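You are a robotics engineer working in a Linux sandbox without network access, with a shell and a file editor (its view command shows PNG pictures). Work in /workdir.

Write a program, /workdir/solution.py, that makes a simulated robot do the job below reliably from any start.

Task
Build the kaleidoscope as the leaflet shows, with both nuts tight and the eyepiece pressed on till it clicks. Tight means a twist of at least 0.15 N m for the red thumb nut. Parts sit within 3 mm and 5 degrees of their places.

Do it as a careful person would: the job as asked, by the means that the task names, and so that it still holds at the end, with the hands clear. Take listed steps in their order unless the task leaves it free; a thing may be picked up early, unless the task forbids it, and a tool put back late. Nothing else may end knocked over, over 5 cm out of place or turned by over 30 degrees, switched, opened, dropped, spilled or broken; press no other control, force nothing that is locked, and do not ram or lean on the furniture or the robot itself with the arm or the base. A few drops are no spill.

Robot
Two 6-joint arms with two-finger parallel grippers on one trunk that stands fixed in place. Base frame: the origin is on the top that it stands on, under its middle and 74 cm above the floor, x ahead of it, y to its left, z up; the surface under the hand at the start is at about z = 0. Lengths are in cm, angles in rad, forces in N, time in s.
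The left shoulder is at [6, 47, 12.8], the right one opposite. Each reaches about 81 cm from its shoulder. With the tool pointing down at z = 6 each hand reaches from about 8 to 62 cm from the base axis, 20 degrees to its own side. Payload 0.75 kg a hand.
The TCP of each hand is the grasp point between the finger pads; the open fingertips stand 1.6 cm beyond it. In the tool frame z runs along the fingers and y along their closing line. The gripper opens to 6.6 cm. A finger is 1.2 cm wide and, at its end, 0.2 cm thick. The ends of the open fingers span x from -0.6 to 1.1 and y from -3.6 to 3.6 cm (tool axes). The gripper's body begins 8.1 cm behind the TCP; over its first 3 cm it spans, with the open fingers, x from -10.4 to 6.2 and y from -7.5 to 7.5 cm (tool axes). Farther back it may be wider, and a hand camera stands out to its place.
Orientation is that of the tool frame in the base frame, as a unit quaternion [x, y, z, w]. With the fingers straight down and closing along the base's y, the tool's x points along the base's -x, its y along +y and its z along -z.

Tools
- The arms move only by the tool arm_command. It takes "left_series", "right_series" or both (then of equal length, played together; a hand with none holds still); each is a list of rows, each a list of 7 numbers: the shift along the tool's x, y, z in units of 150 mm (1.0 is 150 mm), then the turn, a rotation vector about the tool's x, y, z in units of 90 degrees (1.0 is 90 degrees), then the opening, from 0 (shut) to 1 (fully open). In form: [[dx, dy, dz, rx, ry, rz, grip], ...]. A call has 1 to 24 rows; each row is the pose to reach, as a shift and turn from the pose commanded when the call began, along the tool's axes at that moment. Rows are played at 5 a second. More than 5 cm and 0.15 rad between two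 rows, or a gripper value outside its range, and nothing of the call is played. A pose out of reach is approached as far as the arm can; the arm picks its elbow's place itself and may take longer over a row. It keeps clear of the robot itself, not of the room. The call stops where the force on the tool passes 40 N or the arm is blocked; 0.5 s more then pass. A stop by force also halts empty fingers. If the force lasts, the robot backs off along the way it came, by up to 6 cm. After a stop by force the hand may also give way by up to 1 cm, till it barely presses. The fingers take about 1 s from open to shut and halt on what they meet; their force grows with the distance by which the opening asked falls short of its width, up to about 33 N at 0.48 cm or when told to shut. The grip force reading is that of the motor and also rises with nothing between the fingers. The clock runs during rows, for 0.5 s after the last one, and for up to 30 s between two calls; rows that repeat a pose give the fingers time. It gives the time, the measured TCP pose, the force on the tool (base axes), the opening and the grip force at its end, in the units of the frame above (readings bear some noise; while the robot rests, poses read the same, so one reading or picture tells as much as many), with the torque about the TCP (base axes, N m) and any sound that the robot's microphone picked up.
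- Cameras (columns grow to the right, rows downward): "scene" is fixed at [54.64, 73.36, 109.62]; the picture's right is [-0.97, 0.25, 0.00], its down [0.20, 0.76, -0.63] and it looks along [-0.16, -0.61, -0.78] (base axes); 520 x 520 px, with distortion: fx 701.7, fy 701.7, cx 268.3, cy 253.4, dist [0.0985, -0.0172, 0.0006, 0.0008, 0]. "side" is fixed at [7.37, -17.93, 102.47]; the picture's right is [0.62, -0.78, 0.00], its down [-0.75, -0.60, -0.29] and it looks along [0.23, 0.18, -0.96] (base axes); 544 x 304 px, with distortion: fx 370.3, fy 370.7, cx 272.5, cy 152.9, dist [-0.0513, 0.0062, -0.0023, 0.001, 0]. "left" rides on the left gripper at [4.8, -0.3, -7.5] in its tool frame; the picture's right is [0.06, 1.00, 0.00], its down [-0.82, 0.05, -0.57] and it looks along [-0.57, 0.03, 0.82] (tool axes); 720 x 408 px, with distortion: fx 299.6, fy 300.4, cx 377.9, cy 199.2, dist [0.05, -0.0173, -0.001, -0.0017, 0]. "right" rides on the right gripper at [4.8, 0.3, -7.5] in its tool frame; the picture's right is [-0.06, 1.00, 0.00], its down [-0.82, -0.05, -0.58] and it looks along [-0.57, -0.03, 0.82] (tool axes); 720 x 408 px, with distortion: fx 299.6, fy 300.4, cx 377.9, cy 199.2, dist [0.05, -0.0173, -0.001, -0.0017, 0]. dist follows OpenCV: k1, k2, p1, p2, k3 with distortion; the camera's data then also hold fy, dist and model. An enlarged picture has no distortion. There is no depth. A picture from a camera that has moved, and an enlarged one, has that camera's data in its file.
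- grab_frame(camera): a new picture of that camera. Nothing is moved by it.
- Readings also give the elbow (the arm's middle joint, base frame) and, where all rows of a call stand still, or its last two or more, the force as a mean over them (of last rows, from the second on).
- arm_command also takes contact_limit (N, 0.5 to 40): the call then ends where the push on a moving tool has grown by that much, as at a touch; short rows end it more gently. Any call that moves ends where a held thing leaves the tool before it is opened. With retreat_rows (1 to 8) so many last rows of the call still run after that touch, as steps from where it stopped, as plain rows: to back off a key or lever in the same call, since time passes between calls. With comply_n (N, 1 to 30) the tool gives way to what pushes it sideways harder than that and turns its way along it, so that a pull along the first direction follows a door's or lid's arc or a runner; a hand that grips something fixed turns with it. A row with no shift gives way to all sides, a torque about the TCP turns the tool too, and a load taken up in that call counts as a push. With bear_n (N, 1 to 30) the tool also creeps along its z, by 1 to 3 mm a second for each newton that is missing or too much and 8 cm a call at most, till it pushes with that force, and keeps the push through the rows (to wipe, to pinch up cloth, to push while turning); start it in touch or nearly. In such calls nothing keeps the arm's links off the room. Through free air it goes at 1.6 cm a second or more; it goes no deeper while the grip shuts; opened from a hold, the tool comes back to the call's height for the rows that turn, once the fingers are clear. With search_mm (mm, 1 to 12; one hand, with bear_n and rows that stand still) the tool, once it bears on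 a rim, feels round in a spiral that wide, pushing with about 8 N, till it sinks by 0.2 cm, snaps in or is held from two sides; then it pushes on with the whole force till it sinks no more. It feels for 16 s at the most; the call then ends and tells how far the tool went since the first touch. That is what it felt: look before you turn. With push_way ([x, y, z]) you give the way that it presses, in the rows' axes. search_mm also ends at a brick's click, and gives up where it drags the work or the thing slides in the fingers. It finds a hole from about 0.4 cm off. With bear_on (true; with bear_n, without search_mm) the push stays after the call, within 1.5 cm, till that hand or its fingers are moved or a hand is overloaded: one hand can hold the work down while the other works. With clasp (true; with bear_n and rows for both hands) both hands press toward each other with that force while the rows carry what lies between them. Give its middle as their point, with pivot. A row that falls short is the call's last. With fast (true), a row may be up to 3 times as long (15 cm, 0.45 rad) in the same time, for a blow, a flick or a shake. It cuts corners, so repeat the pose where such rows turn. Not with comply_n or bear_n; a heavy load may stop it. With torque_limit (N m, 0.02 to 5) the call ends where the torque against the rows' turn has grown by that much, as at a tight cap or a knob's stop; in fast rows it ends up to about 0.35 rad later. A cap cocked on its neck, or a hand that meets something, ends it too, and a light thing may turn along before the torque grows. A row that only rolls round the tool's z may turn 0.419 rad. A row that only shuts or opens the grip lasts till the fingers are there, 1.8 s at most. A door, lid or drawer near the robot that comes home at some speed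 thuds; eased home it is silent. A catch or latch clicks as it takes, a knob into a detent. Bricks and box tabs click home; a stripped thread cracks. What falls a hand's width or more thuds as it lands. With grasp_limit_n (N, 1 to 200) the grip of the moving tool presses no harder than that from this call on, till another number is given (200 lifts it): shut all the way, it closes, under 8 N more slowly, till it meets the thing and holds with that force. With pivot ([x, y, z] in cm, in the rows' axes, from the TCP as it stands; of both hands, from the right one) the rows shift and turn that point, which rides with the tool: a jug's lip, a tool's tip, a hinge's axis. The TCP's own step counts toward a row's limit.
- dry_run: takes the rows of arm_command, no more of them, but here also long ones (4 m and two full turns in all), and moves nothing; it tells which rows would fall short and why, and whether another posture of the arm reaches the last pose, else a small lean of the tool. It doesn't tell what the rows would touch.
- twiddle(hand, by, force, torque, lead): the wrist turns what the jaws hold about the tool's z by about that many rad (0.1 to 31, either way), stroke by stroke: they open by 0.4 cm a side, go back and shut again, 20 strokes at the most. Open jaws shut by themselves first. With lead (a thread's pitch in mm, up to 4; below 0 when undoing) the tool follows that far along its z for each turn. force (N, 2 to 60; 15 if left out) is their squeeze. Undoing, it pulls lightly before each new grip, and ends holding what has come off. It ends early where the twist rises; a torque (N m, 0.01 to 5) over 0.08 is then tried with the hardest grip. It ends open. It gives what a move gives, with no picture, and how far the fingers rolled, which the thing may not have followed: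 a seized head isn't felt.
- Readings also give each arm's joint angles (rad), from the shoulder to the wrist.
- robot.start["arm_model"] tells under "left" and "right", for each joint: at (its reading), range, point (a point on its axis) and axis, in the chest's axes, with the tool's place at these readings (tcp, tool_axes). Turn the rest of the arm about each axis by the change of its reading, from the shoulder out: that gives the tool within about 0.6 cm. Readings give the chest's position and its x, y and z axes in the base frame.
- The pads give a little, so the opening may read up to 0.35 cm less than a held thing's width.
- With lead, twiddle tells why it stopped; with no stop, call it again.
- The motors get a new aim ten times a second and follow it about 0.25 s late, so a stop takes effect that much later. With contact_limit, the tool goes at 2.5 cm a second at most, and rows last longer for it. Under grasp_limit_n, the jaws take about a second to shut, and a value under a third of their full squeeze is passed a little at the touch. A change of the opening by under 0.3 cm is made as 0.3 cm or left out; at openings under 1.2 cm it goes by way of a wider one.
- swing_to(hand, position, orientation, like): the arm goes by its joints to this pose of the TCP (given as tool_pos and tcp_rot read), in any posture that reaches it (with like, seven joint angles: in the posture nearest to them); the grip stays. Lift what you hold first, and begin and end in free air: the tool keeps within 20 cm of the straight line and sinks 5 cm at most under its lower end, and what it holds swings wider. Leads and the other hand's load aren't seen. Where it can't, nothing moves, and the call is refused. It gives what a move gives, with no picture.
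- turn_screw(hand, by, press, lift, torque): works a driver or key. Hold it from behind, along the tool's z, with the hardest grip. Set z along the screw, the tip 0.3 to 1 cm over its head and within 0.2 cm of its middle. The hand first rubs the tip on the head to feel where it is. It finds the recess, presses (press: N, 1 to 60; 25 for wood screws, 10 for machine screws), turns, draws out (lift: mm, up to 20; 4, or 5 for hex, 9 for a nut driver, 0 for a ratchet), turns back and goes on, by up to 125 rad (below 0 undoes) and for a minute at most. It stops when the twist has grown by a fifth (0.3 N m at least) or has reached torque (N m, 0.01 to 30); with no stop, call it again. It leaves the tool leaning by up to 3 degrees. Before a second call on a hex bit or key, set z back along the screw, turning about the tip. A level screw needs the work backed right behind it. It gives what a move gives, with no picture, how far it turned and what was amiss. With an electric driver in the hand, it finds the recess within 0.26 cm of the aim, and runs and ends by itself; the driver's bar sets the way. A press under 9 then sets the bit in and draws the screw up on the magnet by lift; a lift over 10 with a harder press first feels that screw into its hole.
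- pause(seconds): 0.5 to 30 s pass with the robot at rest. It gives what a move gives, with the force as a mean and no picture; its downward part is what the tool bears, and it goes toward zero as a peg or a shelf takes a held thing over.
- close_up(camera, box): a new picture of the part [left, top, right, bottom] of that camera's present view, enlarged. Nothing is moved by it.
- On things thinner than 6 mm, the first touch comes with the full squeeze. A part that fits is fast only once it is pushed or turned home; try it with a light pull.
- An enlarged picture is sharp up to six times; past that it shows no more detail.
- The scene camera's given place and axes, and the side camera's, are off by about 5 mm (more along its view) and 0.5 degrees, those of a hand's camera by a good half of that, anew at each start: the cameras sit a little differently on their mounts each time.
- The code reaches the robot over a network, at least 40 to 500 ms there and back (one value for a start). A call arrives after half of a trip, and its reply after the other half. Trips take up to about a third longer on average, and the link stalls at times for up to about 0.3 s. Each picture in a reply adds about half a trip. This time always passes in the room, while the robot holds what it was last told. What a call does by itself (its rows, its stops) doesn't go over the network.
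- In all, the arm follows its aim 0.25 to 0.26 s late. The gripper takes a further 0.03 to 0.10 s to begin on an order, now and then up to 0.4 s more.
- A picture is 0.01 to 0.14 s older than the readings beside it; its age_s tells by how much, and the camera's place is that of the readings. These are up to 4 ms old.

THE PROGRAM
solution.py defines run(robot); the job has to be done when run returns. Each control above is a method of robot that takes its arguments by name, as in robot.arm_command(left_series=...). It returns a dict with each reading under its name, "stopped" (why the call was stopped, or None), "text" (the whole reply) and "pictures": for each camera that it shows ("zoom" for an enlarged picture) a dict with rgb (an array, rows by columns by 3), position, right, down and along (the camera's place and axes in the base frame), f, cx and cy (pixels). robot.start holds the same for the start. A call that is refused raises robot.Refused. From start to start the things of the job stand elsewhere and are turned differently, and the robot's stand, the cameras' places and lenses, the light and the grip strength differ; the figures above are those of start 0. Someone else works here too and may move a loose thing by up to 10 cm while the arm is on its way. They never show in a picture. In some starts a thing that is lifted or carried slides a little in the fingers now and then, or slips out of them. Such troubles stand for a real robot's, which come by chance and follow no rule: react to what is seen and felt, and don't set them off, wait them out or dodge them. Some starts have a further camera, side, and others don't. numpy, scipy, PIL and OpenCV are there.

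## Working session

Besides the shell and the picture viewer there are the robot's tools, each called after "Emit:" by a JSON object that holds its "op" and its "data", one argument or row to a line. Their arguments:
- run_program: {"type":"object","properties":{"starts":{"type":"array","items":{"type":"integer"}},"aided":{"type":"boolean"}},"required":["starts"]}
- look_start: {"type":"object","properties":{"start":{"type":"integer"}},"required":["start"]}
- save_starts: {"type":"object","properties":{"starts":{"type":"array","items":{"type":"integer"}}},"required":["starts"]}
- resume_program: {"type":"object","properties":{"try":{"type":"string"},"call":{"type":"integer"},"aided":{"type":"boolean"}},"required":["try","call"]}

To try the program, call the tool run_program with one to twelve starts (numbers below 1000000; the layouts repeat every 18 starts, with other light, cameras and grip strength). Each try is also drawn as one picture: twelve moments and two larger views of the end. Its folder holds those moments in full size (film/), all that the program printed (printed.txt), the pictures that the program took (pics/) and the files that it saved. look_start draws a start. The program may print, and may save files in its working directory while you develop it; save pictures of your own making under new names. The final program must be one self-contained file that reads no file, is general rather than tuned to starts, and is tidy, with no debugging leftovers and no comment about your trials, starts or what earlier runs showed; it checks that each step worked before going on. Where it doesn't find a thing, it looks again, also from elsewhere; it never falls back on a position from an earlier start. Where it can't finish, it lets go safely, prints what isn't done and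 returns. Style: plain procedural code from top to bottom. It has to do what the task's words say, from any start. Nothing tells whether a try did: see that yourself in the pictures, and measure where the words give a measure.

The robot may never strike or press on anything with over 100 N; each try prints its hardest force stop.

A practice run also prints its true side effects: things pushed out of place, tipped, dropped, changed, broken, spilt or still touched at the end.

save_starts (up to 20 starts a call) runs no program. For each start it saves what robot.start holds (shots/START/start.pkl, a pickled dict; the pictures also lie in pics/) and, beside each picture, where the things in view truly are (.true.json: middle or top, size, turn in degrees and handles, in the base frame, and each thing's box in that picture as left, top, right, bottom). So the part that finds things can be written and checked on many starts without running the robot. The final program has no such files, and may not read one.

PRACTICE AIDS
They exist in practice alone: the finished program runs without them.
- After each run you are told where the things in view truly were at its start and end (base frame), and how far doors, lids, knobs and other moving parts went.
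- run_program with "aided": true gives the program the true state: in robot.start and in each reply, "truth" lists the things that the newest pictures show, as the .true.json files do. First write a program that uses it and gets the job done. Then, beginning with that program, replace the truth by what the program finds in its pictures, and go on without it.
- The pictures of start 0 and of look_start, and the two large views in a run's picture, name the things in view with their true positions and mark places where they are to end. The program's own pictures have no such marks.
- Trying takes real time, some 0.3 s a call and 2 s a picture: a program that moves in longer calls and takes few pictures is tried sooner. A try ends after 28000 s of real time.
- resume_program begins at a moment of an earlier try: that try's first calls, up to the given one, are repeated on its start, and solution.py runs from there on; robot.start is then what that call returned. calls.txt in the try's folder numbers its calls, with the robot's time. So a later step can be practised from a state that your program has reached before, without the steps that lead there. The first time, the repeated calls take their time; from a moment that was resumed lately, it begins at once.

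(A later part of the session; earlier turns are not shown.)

```bash
cd /workdir && grep -n -E "roll|screw|post nut" runs/016_start6/printed.txt | cut -c1-330 | head -40; grep -n -i -B1 -A3 "torque" runs/016_start6/calls.txt | cut -c1-200 | tail -12
```

```text
18: 145 #81   plan_move post nut -> right lean 0 cost 1.3 open 4.1 place None cpu 0.4
19: 150 #83     sight d6 right post nut 0.73/13 mm[ 0.8 -0.2  0.8] deg[-0.1 -0.3  2.3]
21: 158 #88   pick_up post nut right lean 0 cost 1.3 open 4.1 place None -> True cpu 0.2
22: 162 #91     sight d7 right foot 0.86/137 mm[-0.4  0.3  0.2] deg[-0.   0.2  0. ] | post nut 0.78/23 mm[ 1.5 -0.1  0.1] deg[ 0.3 -0.6  0.1]
25: 170 #97   insert right post nut -0.26179938779914913 -> True cpu 0.3
26: 173 #101    sight d8 right foot 0.86/141 mm[-0.1  0.1  0.4] deg[-0.1 -0.1 -0.2] | post nut 0.71/27 mm[-0.4  0.4  0.2] deg[-1.   0.3 -0.8]
27: 173 #103   is_seated post nut True [-0.01 -0.04  0.58] lean 1.0 yaw -15.6 truth ([29.7, -10.8, 13.1], -106.0, 0, [12.2, 14.0]) foot ([29.7, -4.0, 6.8], -90.0, 0, [1.0, 12.5])
28: 173 #103  mount_part post nut -> True cpu 1.1
29: 181 #107    sight d9 right foot 0.84/105 mm[1.4 0.5 1.6] deg[0.3 0.  0. ] | post nut 0.78/28 mm[0.9 0.5 1.5] deg[0.3 0.  0. ]
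31: 189 #111     roll 5.60 went 5.59 in 3.7s [-0.3  0.7 -0.9] F [0.9, 1.5, 3.8] T [0.01, -0.03, -0.01] gap 2.24
32: 194 #115    sight d10 right foot 0.85/99 mm[-0.6 -0.3 -1.5] deg[-0.  0.  0.] | post nut 0.79/20 mm[-0.1 -0.  -1.9] deg[ 0.  -0.3  0. ]
34: 201 #119     roll 5.60 went 5.59 in 3.4s [-0.2 -0.2 -0.9] F [1.5, 1.8, 2.6] T [0.09, 0.16, -0.02] gap 2.24
35: 206 #123    sight d11 right foot 0.85/97 mm[-0.1 -0.   0.1] deg[-0.   0.1 -0. ] | post nut 0.81/19 mm[-0.  -0.  -0.7] deg[ 0.2 -0.2 -0. ]
37: 217 #130     roll 5.60 went 5.59 in 3.4s [-0.9 -0.5 -0.1] F [1.4, 1.4, -0.9] T [0.16, -0.07, 0.0] gap 2.28
38: 222 #134    sight d12 right foot 0.86/109 mm[-0.6 -0.6 -0.2] deg[ 0.1  0.  -0.5] | post nut 0.81/20 mm[-1.2 -0.6 -0.8] deg[ 0.2 -0.1 -0.5]
40: 228 #137     roll 5.60 went 5.58 in 3.5s [-1.4 -0.5 -0.7] F [1.0, 3.8, 0.5] T [-0.01, 0.05, 0.04] gap 2.24
41: 232 #141    sight d13 right foot 0.85/110 mm[-0.7 -0.5 -0.2] deg[ 0.   0.  -0.5] | post nut 0.81/20 mm[-1.3 -0.5 -0.9] deg[ 0.  -0.1 -0.5]
43: 239 #144     roll 5.60 went 5.60 in 3.5s [-0.5 -0.4 -0.9] F [1.7, 2.9, 0.1] T [-0.13, 0.04, 0.06] gap 2.24
44: 244 #148    sight d14 right foot 0.84/109 mm[-0.2 -0.4  0.5] deg[ 0.   0.  -0.3] | post nut 0.77/20 mm[-0.7 -0.4 -0.4] deg[ 0.1 -0.1 -0.3]
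46: 252 #153     roll 5.60 went 5.58 in 3.6s [ 0.3 -0.  -1.2] F [-2.4, -3.6, -0.1] T [0.06, 0.07, 0.02] gap 2.28
47: 257 #157    sight d15 right foot 0.85/109 mm[-0.1  0.2 -0.5] deg[-0.  -0.   0.1] | post nut 0.74/20 mm[ 0.1  0.2 -0.9] deg[-0.  -0.2  0.1]
50: 263 #160     roll 5.60 went 4.64 in 3.4s [-6.   2.8 -0.7] F [-3.4, 0.2, 0.0] T [0.16, -0.11, -0.1] gap 2.05
51: 266 #164    sight d16 right foot 0.83/124 mm[-0.7 -2.8  0.6] deg[-0.1 -0.1 -1. ] | post nut 0.79/27 mm[-1.9 -3.  -1.2] deg[-0.2  0.9 -4.1]
52: 266 #166   is_seated post nut True [-0.03 -0.01  0.  ] lean 0.5 yaw -18.7 truth ([29.3, -11.2, 12.5], -123.0, 0, [11.6, 13.4]) foot ([29.5, -4.4, 6.8], -92.0, 0, [1.0, 12.5])
53: 266 #166  screw_down post nut -> True cpu 2.0
```

```bash
cd /workdir && wc -l src/*.py
```

```text
   19 src/00_head.py
   89 src/10_geometry.py
  124 src/20_solids.py
  159 src/25_shapes.py
  209 src/30_vision.py
  113 src/40_arm.py
  115 src/45_moves.py
  114 src/50_look.py
  176 src/55_find.py
  195 src/60_plan.py
  142 src/62_survey.py
  209 src/70_work.py
   43 src/80_run.py
 1707 total
```

```bash
cd /workdir && cat src/00_head.py src/10_geometry.py src/20_solids.py src/25_shapes.py
```

```text
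"""Builds the kaleidoscope in the order of its leaflet.

Every part has a small solid model whose edges are fitted to the pictures. The hand that works and
the hand that watches are fitted together with the parts, so each move is a measured difference.
Lengths are in cm, angles in rad, poses are 4 x 4 matrices in the base frame.
"""
from functools import lru_cache
from itertools import product
from types import SimpleNamespace

import cv2
import numpy as np
from scipy.spatial import ConvexHull, cKDTree
from scipy.spatial.transform import Rotation

HANDS = ("left", "right")
UP = np.array([0.0, 0.0, 1.0])
DEG = np.pi / 180


# ---------------------------------------------------------------- geometry

def unit(v):
    v = np.asarray(v, float)
    return v / np.maximum(np.linalg.norm(v, axis=-1, keepdims=True), 1e-12)


def size(v):
    return float(np.linalg.norm(v))


def turn(rotvec):
    return cv2.Rodrigues(np.asarray(rotvec, float))[0]


def turn_of(R):
    return Rotation.from_matrix(R).as_rotvec()


def turn_between(a, b):
    """The least turn that takes direction a to direction b."""
    axis = np.cross(unit(a), unit(b))
    angle = np.arctan2(size(axis), unit(a) @ unit(b))
    if size(axis) < 1e-9:
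        axis = np.cross(a, [0.6, 0.8, 0.0])
    return turn(unit(axis) * angle)


def frame(R=None, p=(0, 0, 0)):
    T = np.eye(4)
    if R is not None:
        T[:3, :3] = R
    T[:3, 3] = p
    return T


def inv(T):
    return frame(T[:3, :3].T, -T[:3, :3].T @ T[:3, 3])


def apply(T, points):
    return np.asarray(points, float) @ T[:3, :3].T + T[:3, 3]


def shifted(T, shift):
    return frame(T[:3, :3], T[:3, 3] + shift)


def small_pose(v):
    return frame(turn(v[:3]), v[3:])


def pose_error(T):
    return np.concatenate([turn_of(T[:3, :3]), T[:3, 3]])


def cross_matrix(v):
    return np.array([[0, -v[2], v[1]], [v[2], 0, -v[0]], [-v[1], v[0], 0]])


def adjoint(T):
    A = np.zeros((6, 6))
    A[:3, :3] = A[3:, 3:] = T[:3, :3]
    A[3:, :3] = cross_matrix(T[:3, 3]) @ T[:3, :3]
    return A


def lean_of(T):
    return float(np.arccos(np.clip(T[2, 2], -1, 1)))


def heading_of(v):
    return float(np.arctan2(v[1], v[0]))


def levelled(T, z):
    return frame(turn(UP * heading_of(T[:3, 0])), [*T[:2, 3], z])


def tool_turn(heading, tilt=0.0):
    """Fingers down, the hand camera looking along the heading, the fingers leaning that way by tilt."""
    return turn(UP * heading) @ turn([0, -tilt, 0]) @ np.diag([-1.0, 1.0, -1.0])


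def blend(A, B, share):
    R = turn(turn_of(B[:3, :3] @ A[:3, :3].T) * share) @ A[:3, :3]
    return frame(R, A[:3, 3] + (B[:3, 3] - A[:3, 3]) * share)


# ---------------------------------------------------------------- solid models

def new_shape():
    """edges: rows of point, tangent, both face normals, spacing, stuff; solids: convex sets of planes."""
    return SimpleNamespace(edges=np.zeros((0, 14)), cones=[], solids=[], balls=np.zeros((0, 4)), cloud=np.zeros((0, 3)))


def add_edges(shape, points, tangent, normal_a, normal_b, spacing, stuff):
    rows = np.zeros((len(points), 14))
    rows[:, 0:3], rows[:, 3:6], rows[:, 6:9], rows[:, 9:12] = points, tangent, normal_a, normal_b
    rows[:, 12], rows[:, 13] = spacing, stuff
    shape.edges = np.vstack([shape.edges, rows])


def add_line(shape, a, b, normal_a, normal_b, stuff):
    a, b = np.asarray(a, float), np.asarray(b, float)
    count = int(min(size(b - a) / 0.07, 110)) + 2
    shares = (np.arange(count)[:, None] + 0.5) / count
    add_edges(shape, a + (b - a) * shares, unit(b - a), unit(normal_a), unit(normal_b), size(b - a) / count, stuff)


def add_circle(shape, radius, z, normal_a, normal_b, stuff, at=(0, 0)):
    """The face normals are given as (outward, upward)."""
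    count = int(min(radius * 80, 200)) + 8
    angle = np.arange(count) * 2 * np.pi / count
    out = np.stack([np.cos(angle), np.sin(angle), 0 * angle], 1)
    a, b = unit(normal_a), unit(normal_b)
    add_edges(shape, out * radius + [*at, z], np.cross(UP, out), out * a[0] + UP * a[1], out * b[0] + UP * b[1],
              2 * np.pi * radius / count, stuff)


def add_solid(shape, corners, stuff=None):
    planes = np.unique(ConvexHull(corners).equations.round(5), axis=0)
    middle = (corners.min(0) + corners.max(0)) / 2
    radius = np.linalg.norm(corners - middle, axis=1).max()
    shape.solids.append(SimpleNamespace(planes=planes, corners=corners, middle=middle, radius=radius, stuff=stuff))
    shape.balls = np.vstack([shape.balls, [*middle, radius]])


def box_corners(low, high):
    return np.array([[x, y, z] for x in (low[0], high[0]) for y in (low[1], high[1]) for z in (low[2], high[2])], float)


def ring_points(radius, z, count, at=(0, 0)):
    angle = np.arange(count) * 2 * np.pi / count
    return np.stack([at[0] + radius * np.cos(angle), at[1] + radius * np.sin(angle), z + 0 * angle], 1)


def add_box(shape, low, high, stuff, floor=True, spacing=0.7):
    bounds = np.array([low, high], float)
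    axes = np.eye(3)
    for k in range(3):
        i, j = (k + 1) % 3, (k + 2) % 3
        for side_i in (0, 1):
            for side_j in (0, 1):
                ends = bounds.copy()
                ends[:, i], ends[:, j] = bounds[side_i, i], bounds[side_j, j]
                if stuff is not None and (floor or ends[:, 2].max() > low[2]):
                    add_line(shape, *ends, axes[i] * (2 * side_i - 1), axes[j] * (2 * side_j - 1), stuff)
    add_solid(shape, box_corners(low, high), stuff)
    grid = np.stack(np.meshgrid(*[np.linspace(a, b, int((b - a) / spacing) + 2) for a, b in bounds.T]), -1).reshape(-1, 3)
    on_face = (np.abs(grid[:, None] - bounds) < 1e-9).any((1, 2))
    shape.cloud = np.vstack([shape.cloud, grid[on_face]])


def add_lathe(shape, profile, stuff, at=(0, 0), unseen=()):
    """A solid of revolution; the profile (radius, z) runs from below, up the outside and in again."""
    profile = np.array(profile, float)
    steps = np.diff(profile, axis=0)
    normals = unit(np.stack([steps[:, 1], -steps[:, 0]], 1))
    for k in range(1, len(profile) - 1):
        convex = steps[k - 1, 0] * steps[k, 1] - steps[k - 1, 1] * steps[k, 0] > 1e-9
        if convex and stuff is not None and k not in unseen:
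            add_circle(shape, *profile[k], normals[k - 1], normals[k], stuff, at)
    for (r0, z0), (r1, z1) in zip(profile, profile[1:]):
        if z1 > z0:
            add_solid(shape, np.vstack([ring_points(r0, z0, 16, at), ring_points(r1, z1, 16, at)]), stuff)
            if stuff is not None and z1 - z0 > 0.15:
                shape.cones.append((*at, r0, z0, r1, z1, stuff))
        for share in np.linspace(0, 1, int(np.hypot(r1 - r0, z1 - z0) / 0.6) + 1, endpoint=False):
            radius = r0 + (r1 - r0) * share
            shape.cloud = np.vstack([shape.cloud, ring_points(radius, z0 + (z1 - z0) * share, int(radius * 12) + 3, at)])


def cone_outlines(shape, eye):
    """Edge rows for the outlines that the round faces have from this eye (in the shape's own frame)."""
    outlines = new_shape()
    for x, y, r0, z0, r1, z1, stuff in shape.cones:
        outward, upward = unit([z1 - z0, r0 - r1])
        across = np.hypot(eye[0] - x, eye[1] - y)
        cosine = (r0 - upward / outward * (eye[2] - z0)) / max(across, 1e-6)
        if abs(cosine) < 0.97:
            for sign in (-1, 1):
                angle = np.arctan2(eye[1] - y, eye[0] - x) + sign * np.arccos(cosine)
                out = np.array([np.cos(angle), np.sin(angle), 0])
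                a, b = out * r0 + [x, y, z0], out * r1 + [x, y, z1]
                normal, to_eye = out * outward + UP * upward, unit(eye - a)
                add_line(outlines, a, b, normal + 0.3 * to_eye, normal - 0.3 * to_eye, stuff)
    return outlines.edges


def hidden(points, eye, bodies):
    """Which points lie behind one of the (shape, pose) bodies."""
    starts = points + unit(eye - points) * 0.25
    ways = eye - starts
    solids = [(solid, T) for shape, T in bodies for solid in shape.solids]
    balls = np.vstack([shape.balls for shape, _ in bodies])
    middles = np.vstack([apply(T, shape.balls[:, :3]) for shape, T in bodies]) - eye
    along, length = -ways @ middles.T, (ways * ways).sum(1, keepdims=True)
    share = np.clip(along / length, 0, 1)
    passing = (middles * middles).sum(1) - 2 * share * along + share * share * length < balls[:, 3] ** 2
    result = np.zeros(len(points), bool)
    for k in np.flatnonzero(passing.any(0)):
        (solid, T), near = solids[k], passing[:, k] & ~result
        normals = solid.planes[:, :3] @ T[:3, :3].T
        at_end = normals @ (eye - T[:3, 3]) + solid.planes[:, 3] + 0.015
        if near.any() and at_end.max() > 0:
            at_start = at_end - ways[near] @ normals.T
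            crossing = at_start / np.where(np.abs(at_start - at_end) < 1e-9, 1e-9, at_start - at_end)
            enter = np.where(at_start > 0, np.where(at_end > 0, 2.0, crossing), 0.0).max(1)
            leave = np.where((at_start <= 0) & (at_end > 0), crossing, 1.0).min(1)
            result[near] = enter < leave
    return result
DARK, WALNUT, BRASS, RED, BLUE, ORANGE, FELT, PAPER, ANY = range(9)
TIP, FULL_GAP, BOARD_TOP = 1.55, 6.61, 1.0
PAD = np.array([0.4, 0, 1.1])
HOLDERS = ((2.4, 1.59, (0, 8.2)), (2.75, 1.95, (-3.9, -24)))


@lru_cache
def hand_shape(gap):
    """The gripper in its tool frame, with the finger edges that its own camera sees."""
    shape = new_shape()
    for side in (-1, 1):
        def corner(back, near, outer):
            return [0.91 + 0.195 * back if near else -0.11 - 0.355 * back,
                    side * (gap / 2 + (0.11 + 0.44 * back if outer else 0.097 * back)), TIP - back]
        inner, outer, near, far = [0, -side, -0.1], [0, side, 0.44], [1, 0, 0.2], [-1, 0, 0.36]
        add_line(shape, corner(0, 1, 0), corner(0, 0, 0), inner, UP, DARK)
        add_line(shape, corner(0, 1, 1), corner(3.3, 1, 1), near, outer, DARK)
        add_line(shape, corner(0, 0, 0), corner(4.5, 0, 0), far, inner, DARK)
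        add_line(shape, corner(0, 1, 0), corner(3, 1, 0), near, inner, DARK)
        wedge = [corner(back, n, o) for back in (0, 5) for n in (0, 1) for o in (0, 1)]
        add_solid(shape, np.array(wedge + [corner(7, 0, 0), [-2.6, side * (gap / 2 + 2.35), TIP - 7]]))
        root = [[x, side * (gap / 2 + y), z] for x, z in ((2.0, -3.7), (2.55, -4.9), (2.5, -5.6), (2.25, -8.2), (-2.2, -8.2), (-2.9, -5.6))
                for y in (0.097 * (TIP - z), 2.35)]
        add_solid(shape, np.array(root))
    for low, high in (([-2.3, -7.5, -10.8], [2.3, 7.5, -8.0]), ([-3.2, -3.6, -22], [3.2, 3.6, -10.8]), ([2.3, -1.4, -9.8], [6.2, 1.4, -7.0])):
        add_solid(shape, box_corners(low, high))
    add_solid(shape, np.array([[x, y, z] for y in (-2.4, 2.4) for x, z in ((-9.4, -10), (-10.7, -12.5), (-7.5, -14.5), (-3, -14), (-3, -12))]))
    shape.cloud = np.vstack([((solid.corners + solid.corners[:, None]) / 2)[np.triu_indices(len(solid.corners))] for solid in shape.solids])
    return shape


@lru_cache
def bar_shape(half_width, length):
    shape = new_shape()
    add_box(shape, [-half_width, -half_width, 0], [half_width, half_width, length], None, spacing=2.5)
    return shape


def foot_shape():
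    shape = new_shape()
    add_box(shape, [-9.8, -6.5, 0.28], [9.8, 6.5, 2.6], WALNUT)
    add_circle(shape, 1.96, 2.6, [0, 1], [-1, 0], WALNUT, (0.2, 0))
    add_lathe(shape, [(0.29, 2.6), (0.29, 9.24), (0.19, 9.34), (0, 9.34)], BRASS, (-4.02, 0), unseen=(1,))
    add_lathe(shape, [(1.6, 2.6), (1.6, 3.01), (1.09, 3.31), (1.09, 8.83)], BRASS, (6.8, 0))
    add_box(shape, [2.81, -1.385, 8.83], [8.27, 1.385, 9.2], BRASS)
    add_box(shape, [6.227, -0.573, 9.2], [7.373, 0.573, 10.4], BRASS, floor=False)
    add_lathe(shape, [(0.3, 10.4), (0.3, 11.47), (0.2, 11.57), (0, 11.57)], BRASS, (6.8, 0), unseen=(1,))
    return shape


def lathe_shape(profile, stuff, unseen=()):
    shape = new_shape()
    add_lathe(shape, profile, stuff, unseen=unseen)
    return shape


def wheel_shape(stuff):
    shape = lathe_shape([(0, 0), (5.68, 0), (5.68, 0.38), (5.62, 0.45), (1.0, 0.45)], stuff, unseen=(1, 2))
    add_lathe(shape, [(1.0, 0.45), (1.0, 2.0), (0.4, 2.0), (0.33, 1.9)], BRASS)
    add_circle(shape, 1.0, 0.45, [0, 1], [1, 0], BRASS)
    return shape


def mirror_shape():
    shape = lathe_shape([(0, 0), (1.8, 0), (1.9, 0.1), (1.9, 1.78), (1.8, 1.9), (0, 1.9)], BRASS, unseen=(1,))
    add_circle(shape, 1.65, 1.9, [0, 1], [0, 1], ANY)
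    return shape


def arm_shape():
    shape = new_shape()
    add_box(shape, [-5.6, -2.6, 0.03], [5.6, 2.6, 1.39], WALNUT)
    add_circle(shape, 1.85, 1.39, [0, 1], [-1, 0], ANY, (-3.0, 0))
    for quarter in range(4):
        R = turn_z(quarter * np.pi / 2)
        add_line(shape, R @ [0.64, -0.64, 1.39] + [3.6, 0, 0], R @ [0.64, 0.64, 1.39] + [3.6, 0, 0], UP, -R[:, 0], ANY)
    return shape


def prism_shape():
    shape = lathe_shape([(0, 9.9), (1.43, 9.9), (1.43, 11.25), (0, 11.25)], DARK)
    add_lathe(shape, [(0, 0), (1.43, 0), (1.43, 1.35), (0, 1.35)], DARK)
    corners = ring_points(1.42, 0, 3)
    for a, b, c in zip(corners, np.roll(corners, -1, 0), np.roll(corners, -2, 0)):
        add_line(shape, a + UP * 1.35, a + UP * 9.9, -c, -b, ANY)
        add_line(shape, a + UP * 11.78, b + UP * 11.78, UP, -c, ANY)
    add_solid(shape, np.vstack([corners, corners + UP * 11.78]))
    shape.cloud = np.vstack([shape.cloud] + [ring_points(1.42, z, 6) for z in np.arange(1.8, 12, 0.7)])
    return shape


def slab_shape():
    shape = new_shape()
    add_box(shape, [-25, -30, 0], [25, 30, BOARD_TOP], FELT, floor=False, spacing=5)
    return shape


def board_shape():
    """The board with its two holder rings; x runs away from the robot."""
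    shape = new_shape()
    shape.edges = slab_shape().edges
    for outer, inner, at in HOLDERS:
        add_circle(shape, outer, 3.2, [1, 0], [0, 1], ANY, at)
        rims = [ring_points(radius, z, 20, at) for radius in (outer, inner) for z in (1.2, 2.2, 3.2)]
        shape.cloud = np.vstack([shape.cloud] + rims)
        for k in range(0, 20, 2):
            add_solid(shape, np.vstack([rim[[k, k - 2]] for rim in rims]))
    return shape


def leaflet_shape():
    """The leaflet that leans on the far half of the board, in the board's frame."""
    shape = new_shape()
    low, high, face = np.array([5.05, 0, 1.1]), np.array([19.1, 0, 27.5]), [-0.88, 0, 0.47]
    across = np.array([0, 21.0, 0])
    for side in (-1, 1):
        add_line(shape, low + side * across, high + side * across, face, [1, side, -0.5], PAPER)
    add_line(shape, low - across, low + across, face, [0.4, 0, -1], PAPER)
    add_line(shape, high - across, high + across, face, [1, 0, 0], PAPER)
    add_solid(shape, np.array([end + side * across for end in (low, high, [24.4, 0, 1.1]) for side in (-1, 1)]), PAPER)
    shape.cloud = np.array([a + (high - a) * share + side * across for a in (low, np.array([24.4, 0, 1.1]))
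                            for share in np.linspace(0, 1, 26) for side in np.linspace(-1, 1, 30 if a is low else 4)])
    return shape


def all_shapes():
    nut = lathe_shape([(0, 0), (0.7, 0), (0.7, 0.55), (1.2, 0.55), (1.2, 1.58), (1.085, 1.8), (0, 1.8)], RED)
    return {
        "board": board_shape(), "leaflet": leaflet_shape(), "foot": foot_shape(),
        "mirror": mirror_shape(), "arm": arm_shape(), "prism": prism_shape(),
        "blue wheel": wheel_shape(BLUE), "orange wheel": wheel_shape(ORANGE), "axle nut": nut, "post nut": nut,
        "spacer": lathe_shape([(0.33, 0.08), (0.41, 0), (0.9, 0), (0.9, 1.8), (0.41, 1.8), (0.33, 1.72)], DARK),
        "eyepiece": lathe_shape([(0, 0), (2.15, 0), (2.15, 1.6), (1.8, 2.3), (0.45, 2.3), (0.45, 2.0)], DARK),
        "tube": lathe_shape([(0, 0), (1.66, 0), (1.77, 0.1), (1.77, 3.2), (2.19, 3.2), (2.19, 3.8), (1.79, 3.8), (1.79, 10.8),
                             (1.6, 10.8), (1.5, 10.6)], BRASS, unseen=(1,))}


def part(stuff, host, x, z, entry, width, holds, short=0.0, play=(0.4, 0.03)):
    """A part's seat lies at x, z in its host. It meets the host entry above the seat and is let go short of it.

    It is gripped across width, at one height from above and another from below; seated, it may lean and shift by play.
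    """
    return SimpleNamespace(stuff=stuff, host=host, seat=frame(None, [x, 0, z]), entry=entry, width=width, holds=holds,
                           short=short, play=play)


PARTS = {
    "spacer": part(DARK, "foot", -4.02, 2.6, 6.74, 1.8, (1.0, 0.8), short=0.15),
    "mirror": part(BRASS, "foot", 0.2, 1.9, 0.7, 3.8, (1.45, 0.5), short=0.15),
    "blue wheel": part(BLUE, "foot", -4.02, 4.4, 4.94, 2.0, (1.35, 1.35), play=(1.0, 0.03)),
    "orange wheel": part(ORANGE, "foot", -4.02, 6.4, 2.94, 2.0, (1.35, 1.35), play=(1.0, 0.03)),
    "axle nut": part(RED, "foot", -4.02, 8.45, 0.9, 2.4, (1.15, 0.95), short=0.65),
    "arm": part(WALNUT, "foot", 3.2, 9.2, 1.2, 5.2, (0.75, 0.75), play=((0.4, 0.4, 2.0), (0.04, 0.12, 0.03))),
    "post nut": part(RED, "foot", 6.8, 10.62, 0.95, 2.4, (1.15, 0.95), short=0.65),
    "tube": part(BRASS, "arm", -3.0, -1.8, 3.2, 3.56, (5.8, 5.8), play=(0.5, 0.06)),
    "prism": part(DARK, "tube", 0, 0.3, 10.5, 2.86, (10.9, 0.6), short=1.15, play=(0.5, 0.05)),
    "eyepiece": part(DARK, "tube", 0, 10.8, 1.3, 4.3, (1.1, 0.9), short=0.1)}
SMALL = ("spacer", "mirror", "axle nut", "post nut", "eyepiece")
ROUND = SMALL + ("blue wheel", "orange wheel", "tube")
```

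```bash
cd /workdir && cat src/30_vision.py
```

```text
# ---------------------------------------------------------------- fitting models to pictures

PIXEL_SHIFT, FELT_LEVEL, ALIKE = 0.25, 135.0, 0.0
SEEN, CLEAR = 0.47, 0.62


def ramp(x, none, full):
    return np.clip((x - none) / (full - none), 0, 1)


def likeness(colours, stuff):
    """How well colours suit a stuff, from 0 to 1, in a picture that shows the felt as grey."""
    r, g, b = np.moveaxis(np.log((np.maximum(colours, 0) + 4) / (FELT_LEVEL + 4)), -1, 0)
    red, yellow, level = r - g, g - b, np.maximum(np.maximum(r, g), b)
    if stuff == DARK:
        return ramp(level, -0.4, -0.8) * ramp(np.abs(red), 0.24, 0.12)
    if stuff == WALNUT:
        return ramp(red, 0.06, 0.16) * ramp(red, 0.6, 0.45) * ramp(level, 0.15, -0.15) * ramp(yellow - red, 0.12, 0.02)
    if stuff == BRASS:
        return ramp(yellow, 0.35, 0.6) * ramp(red, 0.7, 0.5)
    if stuff == RED:
        return ramp(red - yellow, 0.2, 0.5) * ramp(yellow, 0.45, 0.3)
    if stuff == BLUE:
        return ramp(red + yellow, -0.12, -0.3)
    if stuff == ORANGE:
        return ramp(red + yellow, 0.5, 0.75) * ramp(level, -0.3, 0)
    if stuff == FELT:
        return ramp(red + yellow, 0.25, 0.1)
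    return np.ones_like(level)


def make_view(picture, holder, mount, blockers):
    """An undistorted picture whose camera sits at mount in the frame of the body named holder."""
    rgb, f, cx, cy = picture["rgb"], picture["f"], picture["cx"], picture["cy"]
    height, width = rgb.shape[:2]
    if "dist" in picture:
        given = np.array([[f, 0, cx], [0, picture.get("fy", f), cy], [0, 0, 1]])
        plain = np.array([[f, 0, cx], [0, f, cy], [0, 0, 1]])
        maps = cv2.initUndistortRectifyMap(given, np.asarray(picture["dist"], float), None, plain, (width, height), cv2.CV_32FC1)
        rgb = cv2.remap(rgb, *maps, cv2.INTER_CUBIC, borderMode=cv2.BORDER_REPLICATE)
    image = cv2.GaussianBlur(rgb.astype(np.float32), (0, 0), 0.7)
    return SimpleNamespace(image=image, f=f, centre=np.array([cx, cy]) - PIXEL_SHIFT, width=width, height=height,
                           camera=holder, holder=holder, mount=mount, blockers=blockers)


def project(view, in_camera):
    return in_camera[..., :2] / np.maximum(in_camera[..., 2:], 0.1) * view.f + view.centre


def edge_samples(view, name, poses, shapes, pitch):
    """The edge points of a body that this view shows, about pitch pixels apart."""
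    camera = poses[view.holder] @ view.mount
    to_camera = inv(camera) @ poses[name]
    eye = inv(to_camera)[:3, 3]
    rows = np.vstack([shapes[name].edges, cone_outlines(shapes[name], eye)])
    points = apply(to_camera, rows[:, :3])
    pixels = project(view, points)
    along = (project(view, points + rows[:, 3:6] @ to_camera[:3, :3].T * 0.01) - pixels) / 0.01
    stretch = np.linalg.norm(along, axis=1)
    to_eye = unit(eye - rows[:, :3])
    facing_a, facing_b = (rows[:, 6:9] * to_eye).sum(1), (rows[:, 9:12] * to_eye).sum(1)
    keep = (points[:, 2] > 1) & (np.maximum(facing_a, facing_b) > 0)
    keep &= (pixels > 4).all(1) & (pixels < [view.width - 5, view.height - 5]).all(1)
    keep &= np.arange(len(rows)) * 0.6180339887 % 1 < stretch * rows[:, 12] / pitch
    if keep.any():
        bodies = view.blockers + [(shapes[other], poses[other]) for other in poses if other in shapes]
        keep[keep] = ~hidden(apply(poses[name], rows[keep, :3]), camera[:3, 3], bodies)
    rows, points, pixels, along = rows[keep], points[keep], pixels[keep], unit(along[keep])
    normal = np.stack([along[:, 1], -along[:, 0]], 1)
    outward = project(view, points + (rows[:, 6:9] + rows[:, 9:12]) @ to_camera[:3, :3].T * 0.01) - pixels
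    normal *= np.where((outward * normal).sum(1) < 0, -1, 1)[:, None]
    return SimpleNamespace(view=view, name=name, points=rows[:, :3], pixels=pixels, normal=normal, scale=view.f / points[:, 2],
                           outline=np.minimum(facing_a, facing_b)[keep] < 0, stuff=rows[:, 13].astype(int),
                           length=np.maximum(rows[:, 12], pitch / np.maximum(stretch[keep], 1)))


def find_edges(samples, slack):
    """Notes the strongest picture edges across each sample: their offsets in pixels and their merits."""
    reach = int(np.clip(2.5 * slack * np.median(samples.scale), 5, 45))
    steps = np.arange(-reach - 3, reach + 4)
    along = samples.normal[:, ::-1] * [1, -1]
    grid = (samples.pixels[:, None, None] + steps[None, :, None, None] * samples.normal[:, None, None]
            + np.array([-3, -1.5, 0, 1.5, 3])[None, None, :, None] * along[:, None, None]).astype(np.float32)
    colours = cv2.remap(samples.view.image, grid.reshape(len(grid), -1, 2), None, cv2.INTER_LINEAR, borderMode=cv2.BORDER_REPLICATE)
    colours = colours.reshape(len(grid), len(steps), -1, 3).mean(2)
    slope = np.linalg.norm(colours[:, 3:-1] - colours[:, 1:-3], axis=2)
    before, here, after = slope[:, :-2], slope[:, 1:-1], slope[:, 2:]
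    inside, outside = colours[:, :-6], colours[:, 6:]
    contrast = here / ((inside + outside).mean(2) / 2 + 40)
    merit = np.where((here >= before) & (here > after), contrast ** 2 / (contrast ** 2 + 0.17 ** 2), 0)
    for stuff in set(samples.stuff[samples.outline]):
        rows = samples.outline & (samples.stuff == stuff)
        merit[rows] *= 1 - ALIKE + ALIKE * likeness(inside[rows], stuff)
    offset = steps[3:-3] + 0.5 * (before - after) / np.minimum(before - 2 * here + after, -1e-6)
    best = np.argsort(-merit, axis=1)[:, :6]
    samples.offsets, samples.merits = np.take_along_axis(offset, best, 1), np.take_along_axis(merit, best, 1)


def edge_residuals(samples, poses, slack):
    """How far each sample has to move, its weight, and its slopes by the body's and the holder's pose."""
    view = samples.view
    to_holder = inv(poses[view.holder]) @ poses[samples.name]
    in_holder = apply(to_holder, samples.points)
    points = apply(inv(view.mount), in_holder)
    gaps = samples.offsets - ((project(view, points) - samples.pixels) * samples.normal).sum(1)[:, None]
    spread = np.maximum(slack * samples.scale, 0.8)
    shares = samples.merits * np.exp(-0.5 * (gaps / spread[:, None]) ** 2)
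    total = shares.sum(1) + 1e-12
    residual = (shares * gaps).sum(1) / total
    samples.support = total / (total + 0.08)
    noise = 0.6 ** 2 + (0.012 * samples.scale) ** 2 + (shares * (gaps - residual[:, None]) ** 2).sum(1) / total
    weight = samples.support * np.minimum(samples.length / 0.5, 1) / noise
    depth = points[:, 2:]
    push = np.hstack([samples.normal, -(samples.normal * points[:, :2] / depth).sum(1, keepdims=True)]) * view.f / depth
    push = push @ view.mount[:3, :3].T
    by_holder = -np.hstack([np.cross(in_holder, push), push])
    push = push @ to_holder[:3, :3]
    return residual, weight, np.hstack([np.cross(samples.points, push), push]), by_holder


def tie(name, anchor, relative, degrees, shift, about=np.eye(4)):
    """Expects a body at this pose in the frame of anchor, within spreads that hold in the body's frame about."""
    spreads = np.concatenate([np.broadcast_to(degrees, 3) * DEG, np.broadcast_to(shift, 3)])
    root = adjoint(inv(about)) / spreads[:, None]
    return SimpleNamespace(name=name, anchor=anchor, relative=relative, weight=root.T @ root)


def adjust(poses, shapes, sightings, ties, slack=0.25):
    """Moves the tied bodies till their edges meet those of the (view, name) sightings."""
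    poses = dict(poses)
    names = list(dict.fromkeys(t.name for t in ties))
    slots = {name: slice(6 * k, 6 * k + 6) for k, name in enumerate(names)}
    count = 6 * len(names)
    while True:
        groups = [edge_samples(view, name, poses, shapes, 7) for view, name in sightings]
        groups = [g for g in groups if len(g.points)]
        for group in groups:
            find_edges(group, slack)
        for narrowing in (1, 1, 0.8, 0.65, 0.5):
            normal, right = np.eye(count) * 1e-6, np.zeros(count)
            for group in groups:
                residual, weight, by_body, by_holder = edge_residuals(group, poses, slack * narrowing)
                by_body[:, 2] *= group.name not in ROUND
                slopes = np.zeros((len(residual), count))
                for name, slope in ((group.name, by_body), (group.view.holder, by_holder)):
                    if name in slots:
                        slopes[:, slots[name]] += slope
                weight = weight * min(1, (0.1 / slack) ** 2)
                normal += slopes.T @ (slopes * weight[:, None])
                right += slopes.T @ (residual * weight)
            for t in ties:
                anchor = poses[t.anchor]
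                slopes = np.zeros((6, count))
                slopes[:, slots[t.name]] = np.eye(6)
                if t.anchor in slots:
                    slopes[:, slots[t.anchor]] = -adjoint(inv(poses[t.name]) @ anchor)
                normal += slopes.T @ t.weight @ slopes
                right -= slopes.T @ t.weight @ pose_error(inv(anchor @ t.relative) @ poses[t.name])
            step = np.linalg.solve(normal, right)
            for name in names:
                poses[name] = poses[name] @ small_pose(step[slots[name]])
        if slack < 0.04:
            return SimpleNamespace(poses=poses, groups=groups, slots=slots, covariance=np.linalg.inv(normal))
        slack /= 2.2


def match(fit, name):
    """The share of a body's visible edge that the pictures confirm, and the length of that edge."""
    groups = [g for g in fit.groups if g.name == name]
    if not groups:
        return 0.0, 0.0
    length = np.concatenate([g.length * np.where(g.outline, 1, 0.4) for g in groups])
    support = np.concatenate([g.support for g in groups])
    return float(length @ support / length.sum()), float(length.sum())


def best_shift(view, name, poses, shapes, radius):
    """Slides a body's edges over the picture, up to radius (cm); gives the best shift in space and its score."""
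    camera = poses[view.holder] @ view.mount
    samples = edge_samples(view, name, poses, shapes, 5)
    if len(samples.points) < 8:
        return np.zeros(3), 0.0
    scale = np.median(samples.scale)
    extent = size(np.ptp(samples.pixels, axis=0))
    step = int(np.clip(max(extent / 90, radius * scale / 45), 1, 6) + 0.5)
    reach = int(radius * scale / step) + 1
    image = cv2.resize(view.image, None, fx=1 / step, fy=1 / step, interpolation=cv2.INTER_AREA)
    image = cv2.copyMakeBorder(image, *[reach + 3] * 4, cv2.BORDER_REPLICATE)
    pixels = np.round((samples.pixels + 0.5) / step - 0.5).astype(int) + reach + 3
    low, high = pixels.min(0) - reach - 2, pixels.max(0) + reach + 3
    image, pixels = image[low[1]:high[1], low[0]:high[0]], pixels - low
    level = cv2.blur(image.mean(2), (3, 3)) + 40
    slope_x, slope_y = cv2.Sobel(image, -1, 1, 0) / 4, cv2.Sobel(image, -1, 0, 1) / 4
    xx, xy, yy = [(a * b).sum(2) / level ** 2 for a, b in ((slope_x, slope_x), (slope_x, slope_y), (slope_y, slope_y))]
    directions = np.round(np.arctan2(samples.normal[:, 1], samples.normal[:, 0]) * 8 / np.pi).astype(int) % 16
    score, weights, maps = np.zeros((2 * reach + 1,) * 2), np.where(samples.outline, 1, 0.4), {}
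    for (x, y), direction, weight in zip(pixels, directions % 8, weights):
        if direction not in maps:
            c, s = np.cos(direction * np.pi / 8), np.sin(direction * np.pi / 8)
            across = c * c * xx + 2 * c * s * xy + s * s * yy
            merit = across / (across + 3 * (xx + yy - across) + 0.2 ** 2)
            maps[direction] = cv2.GaussianBlur(cv2.dilate(merit.astype(np.float32), np.ones((3, 3))), (0, 0), 0.8)
        score += weight * maps[direction][y - reach:y + reach + 1, x - reach:x + reach + 1]
    rows, columns = np.mgrid[-reach:reach + 1, -reach:reach + 1]
    score *= (1 - 0.12 * (rows ** 2 + columns ** 2) / reach ** 2) / weights.sum()
    best = score.argmax()
    return camera[:3, :2] @ np.array([columns.flat[best], rows.flat[best]]) * step / scale, float(score.flat[best])
```

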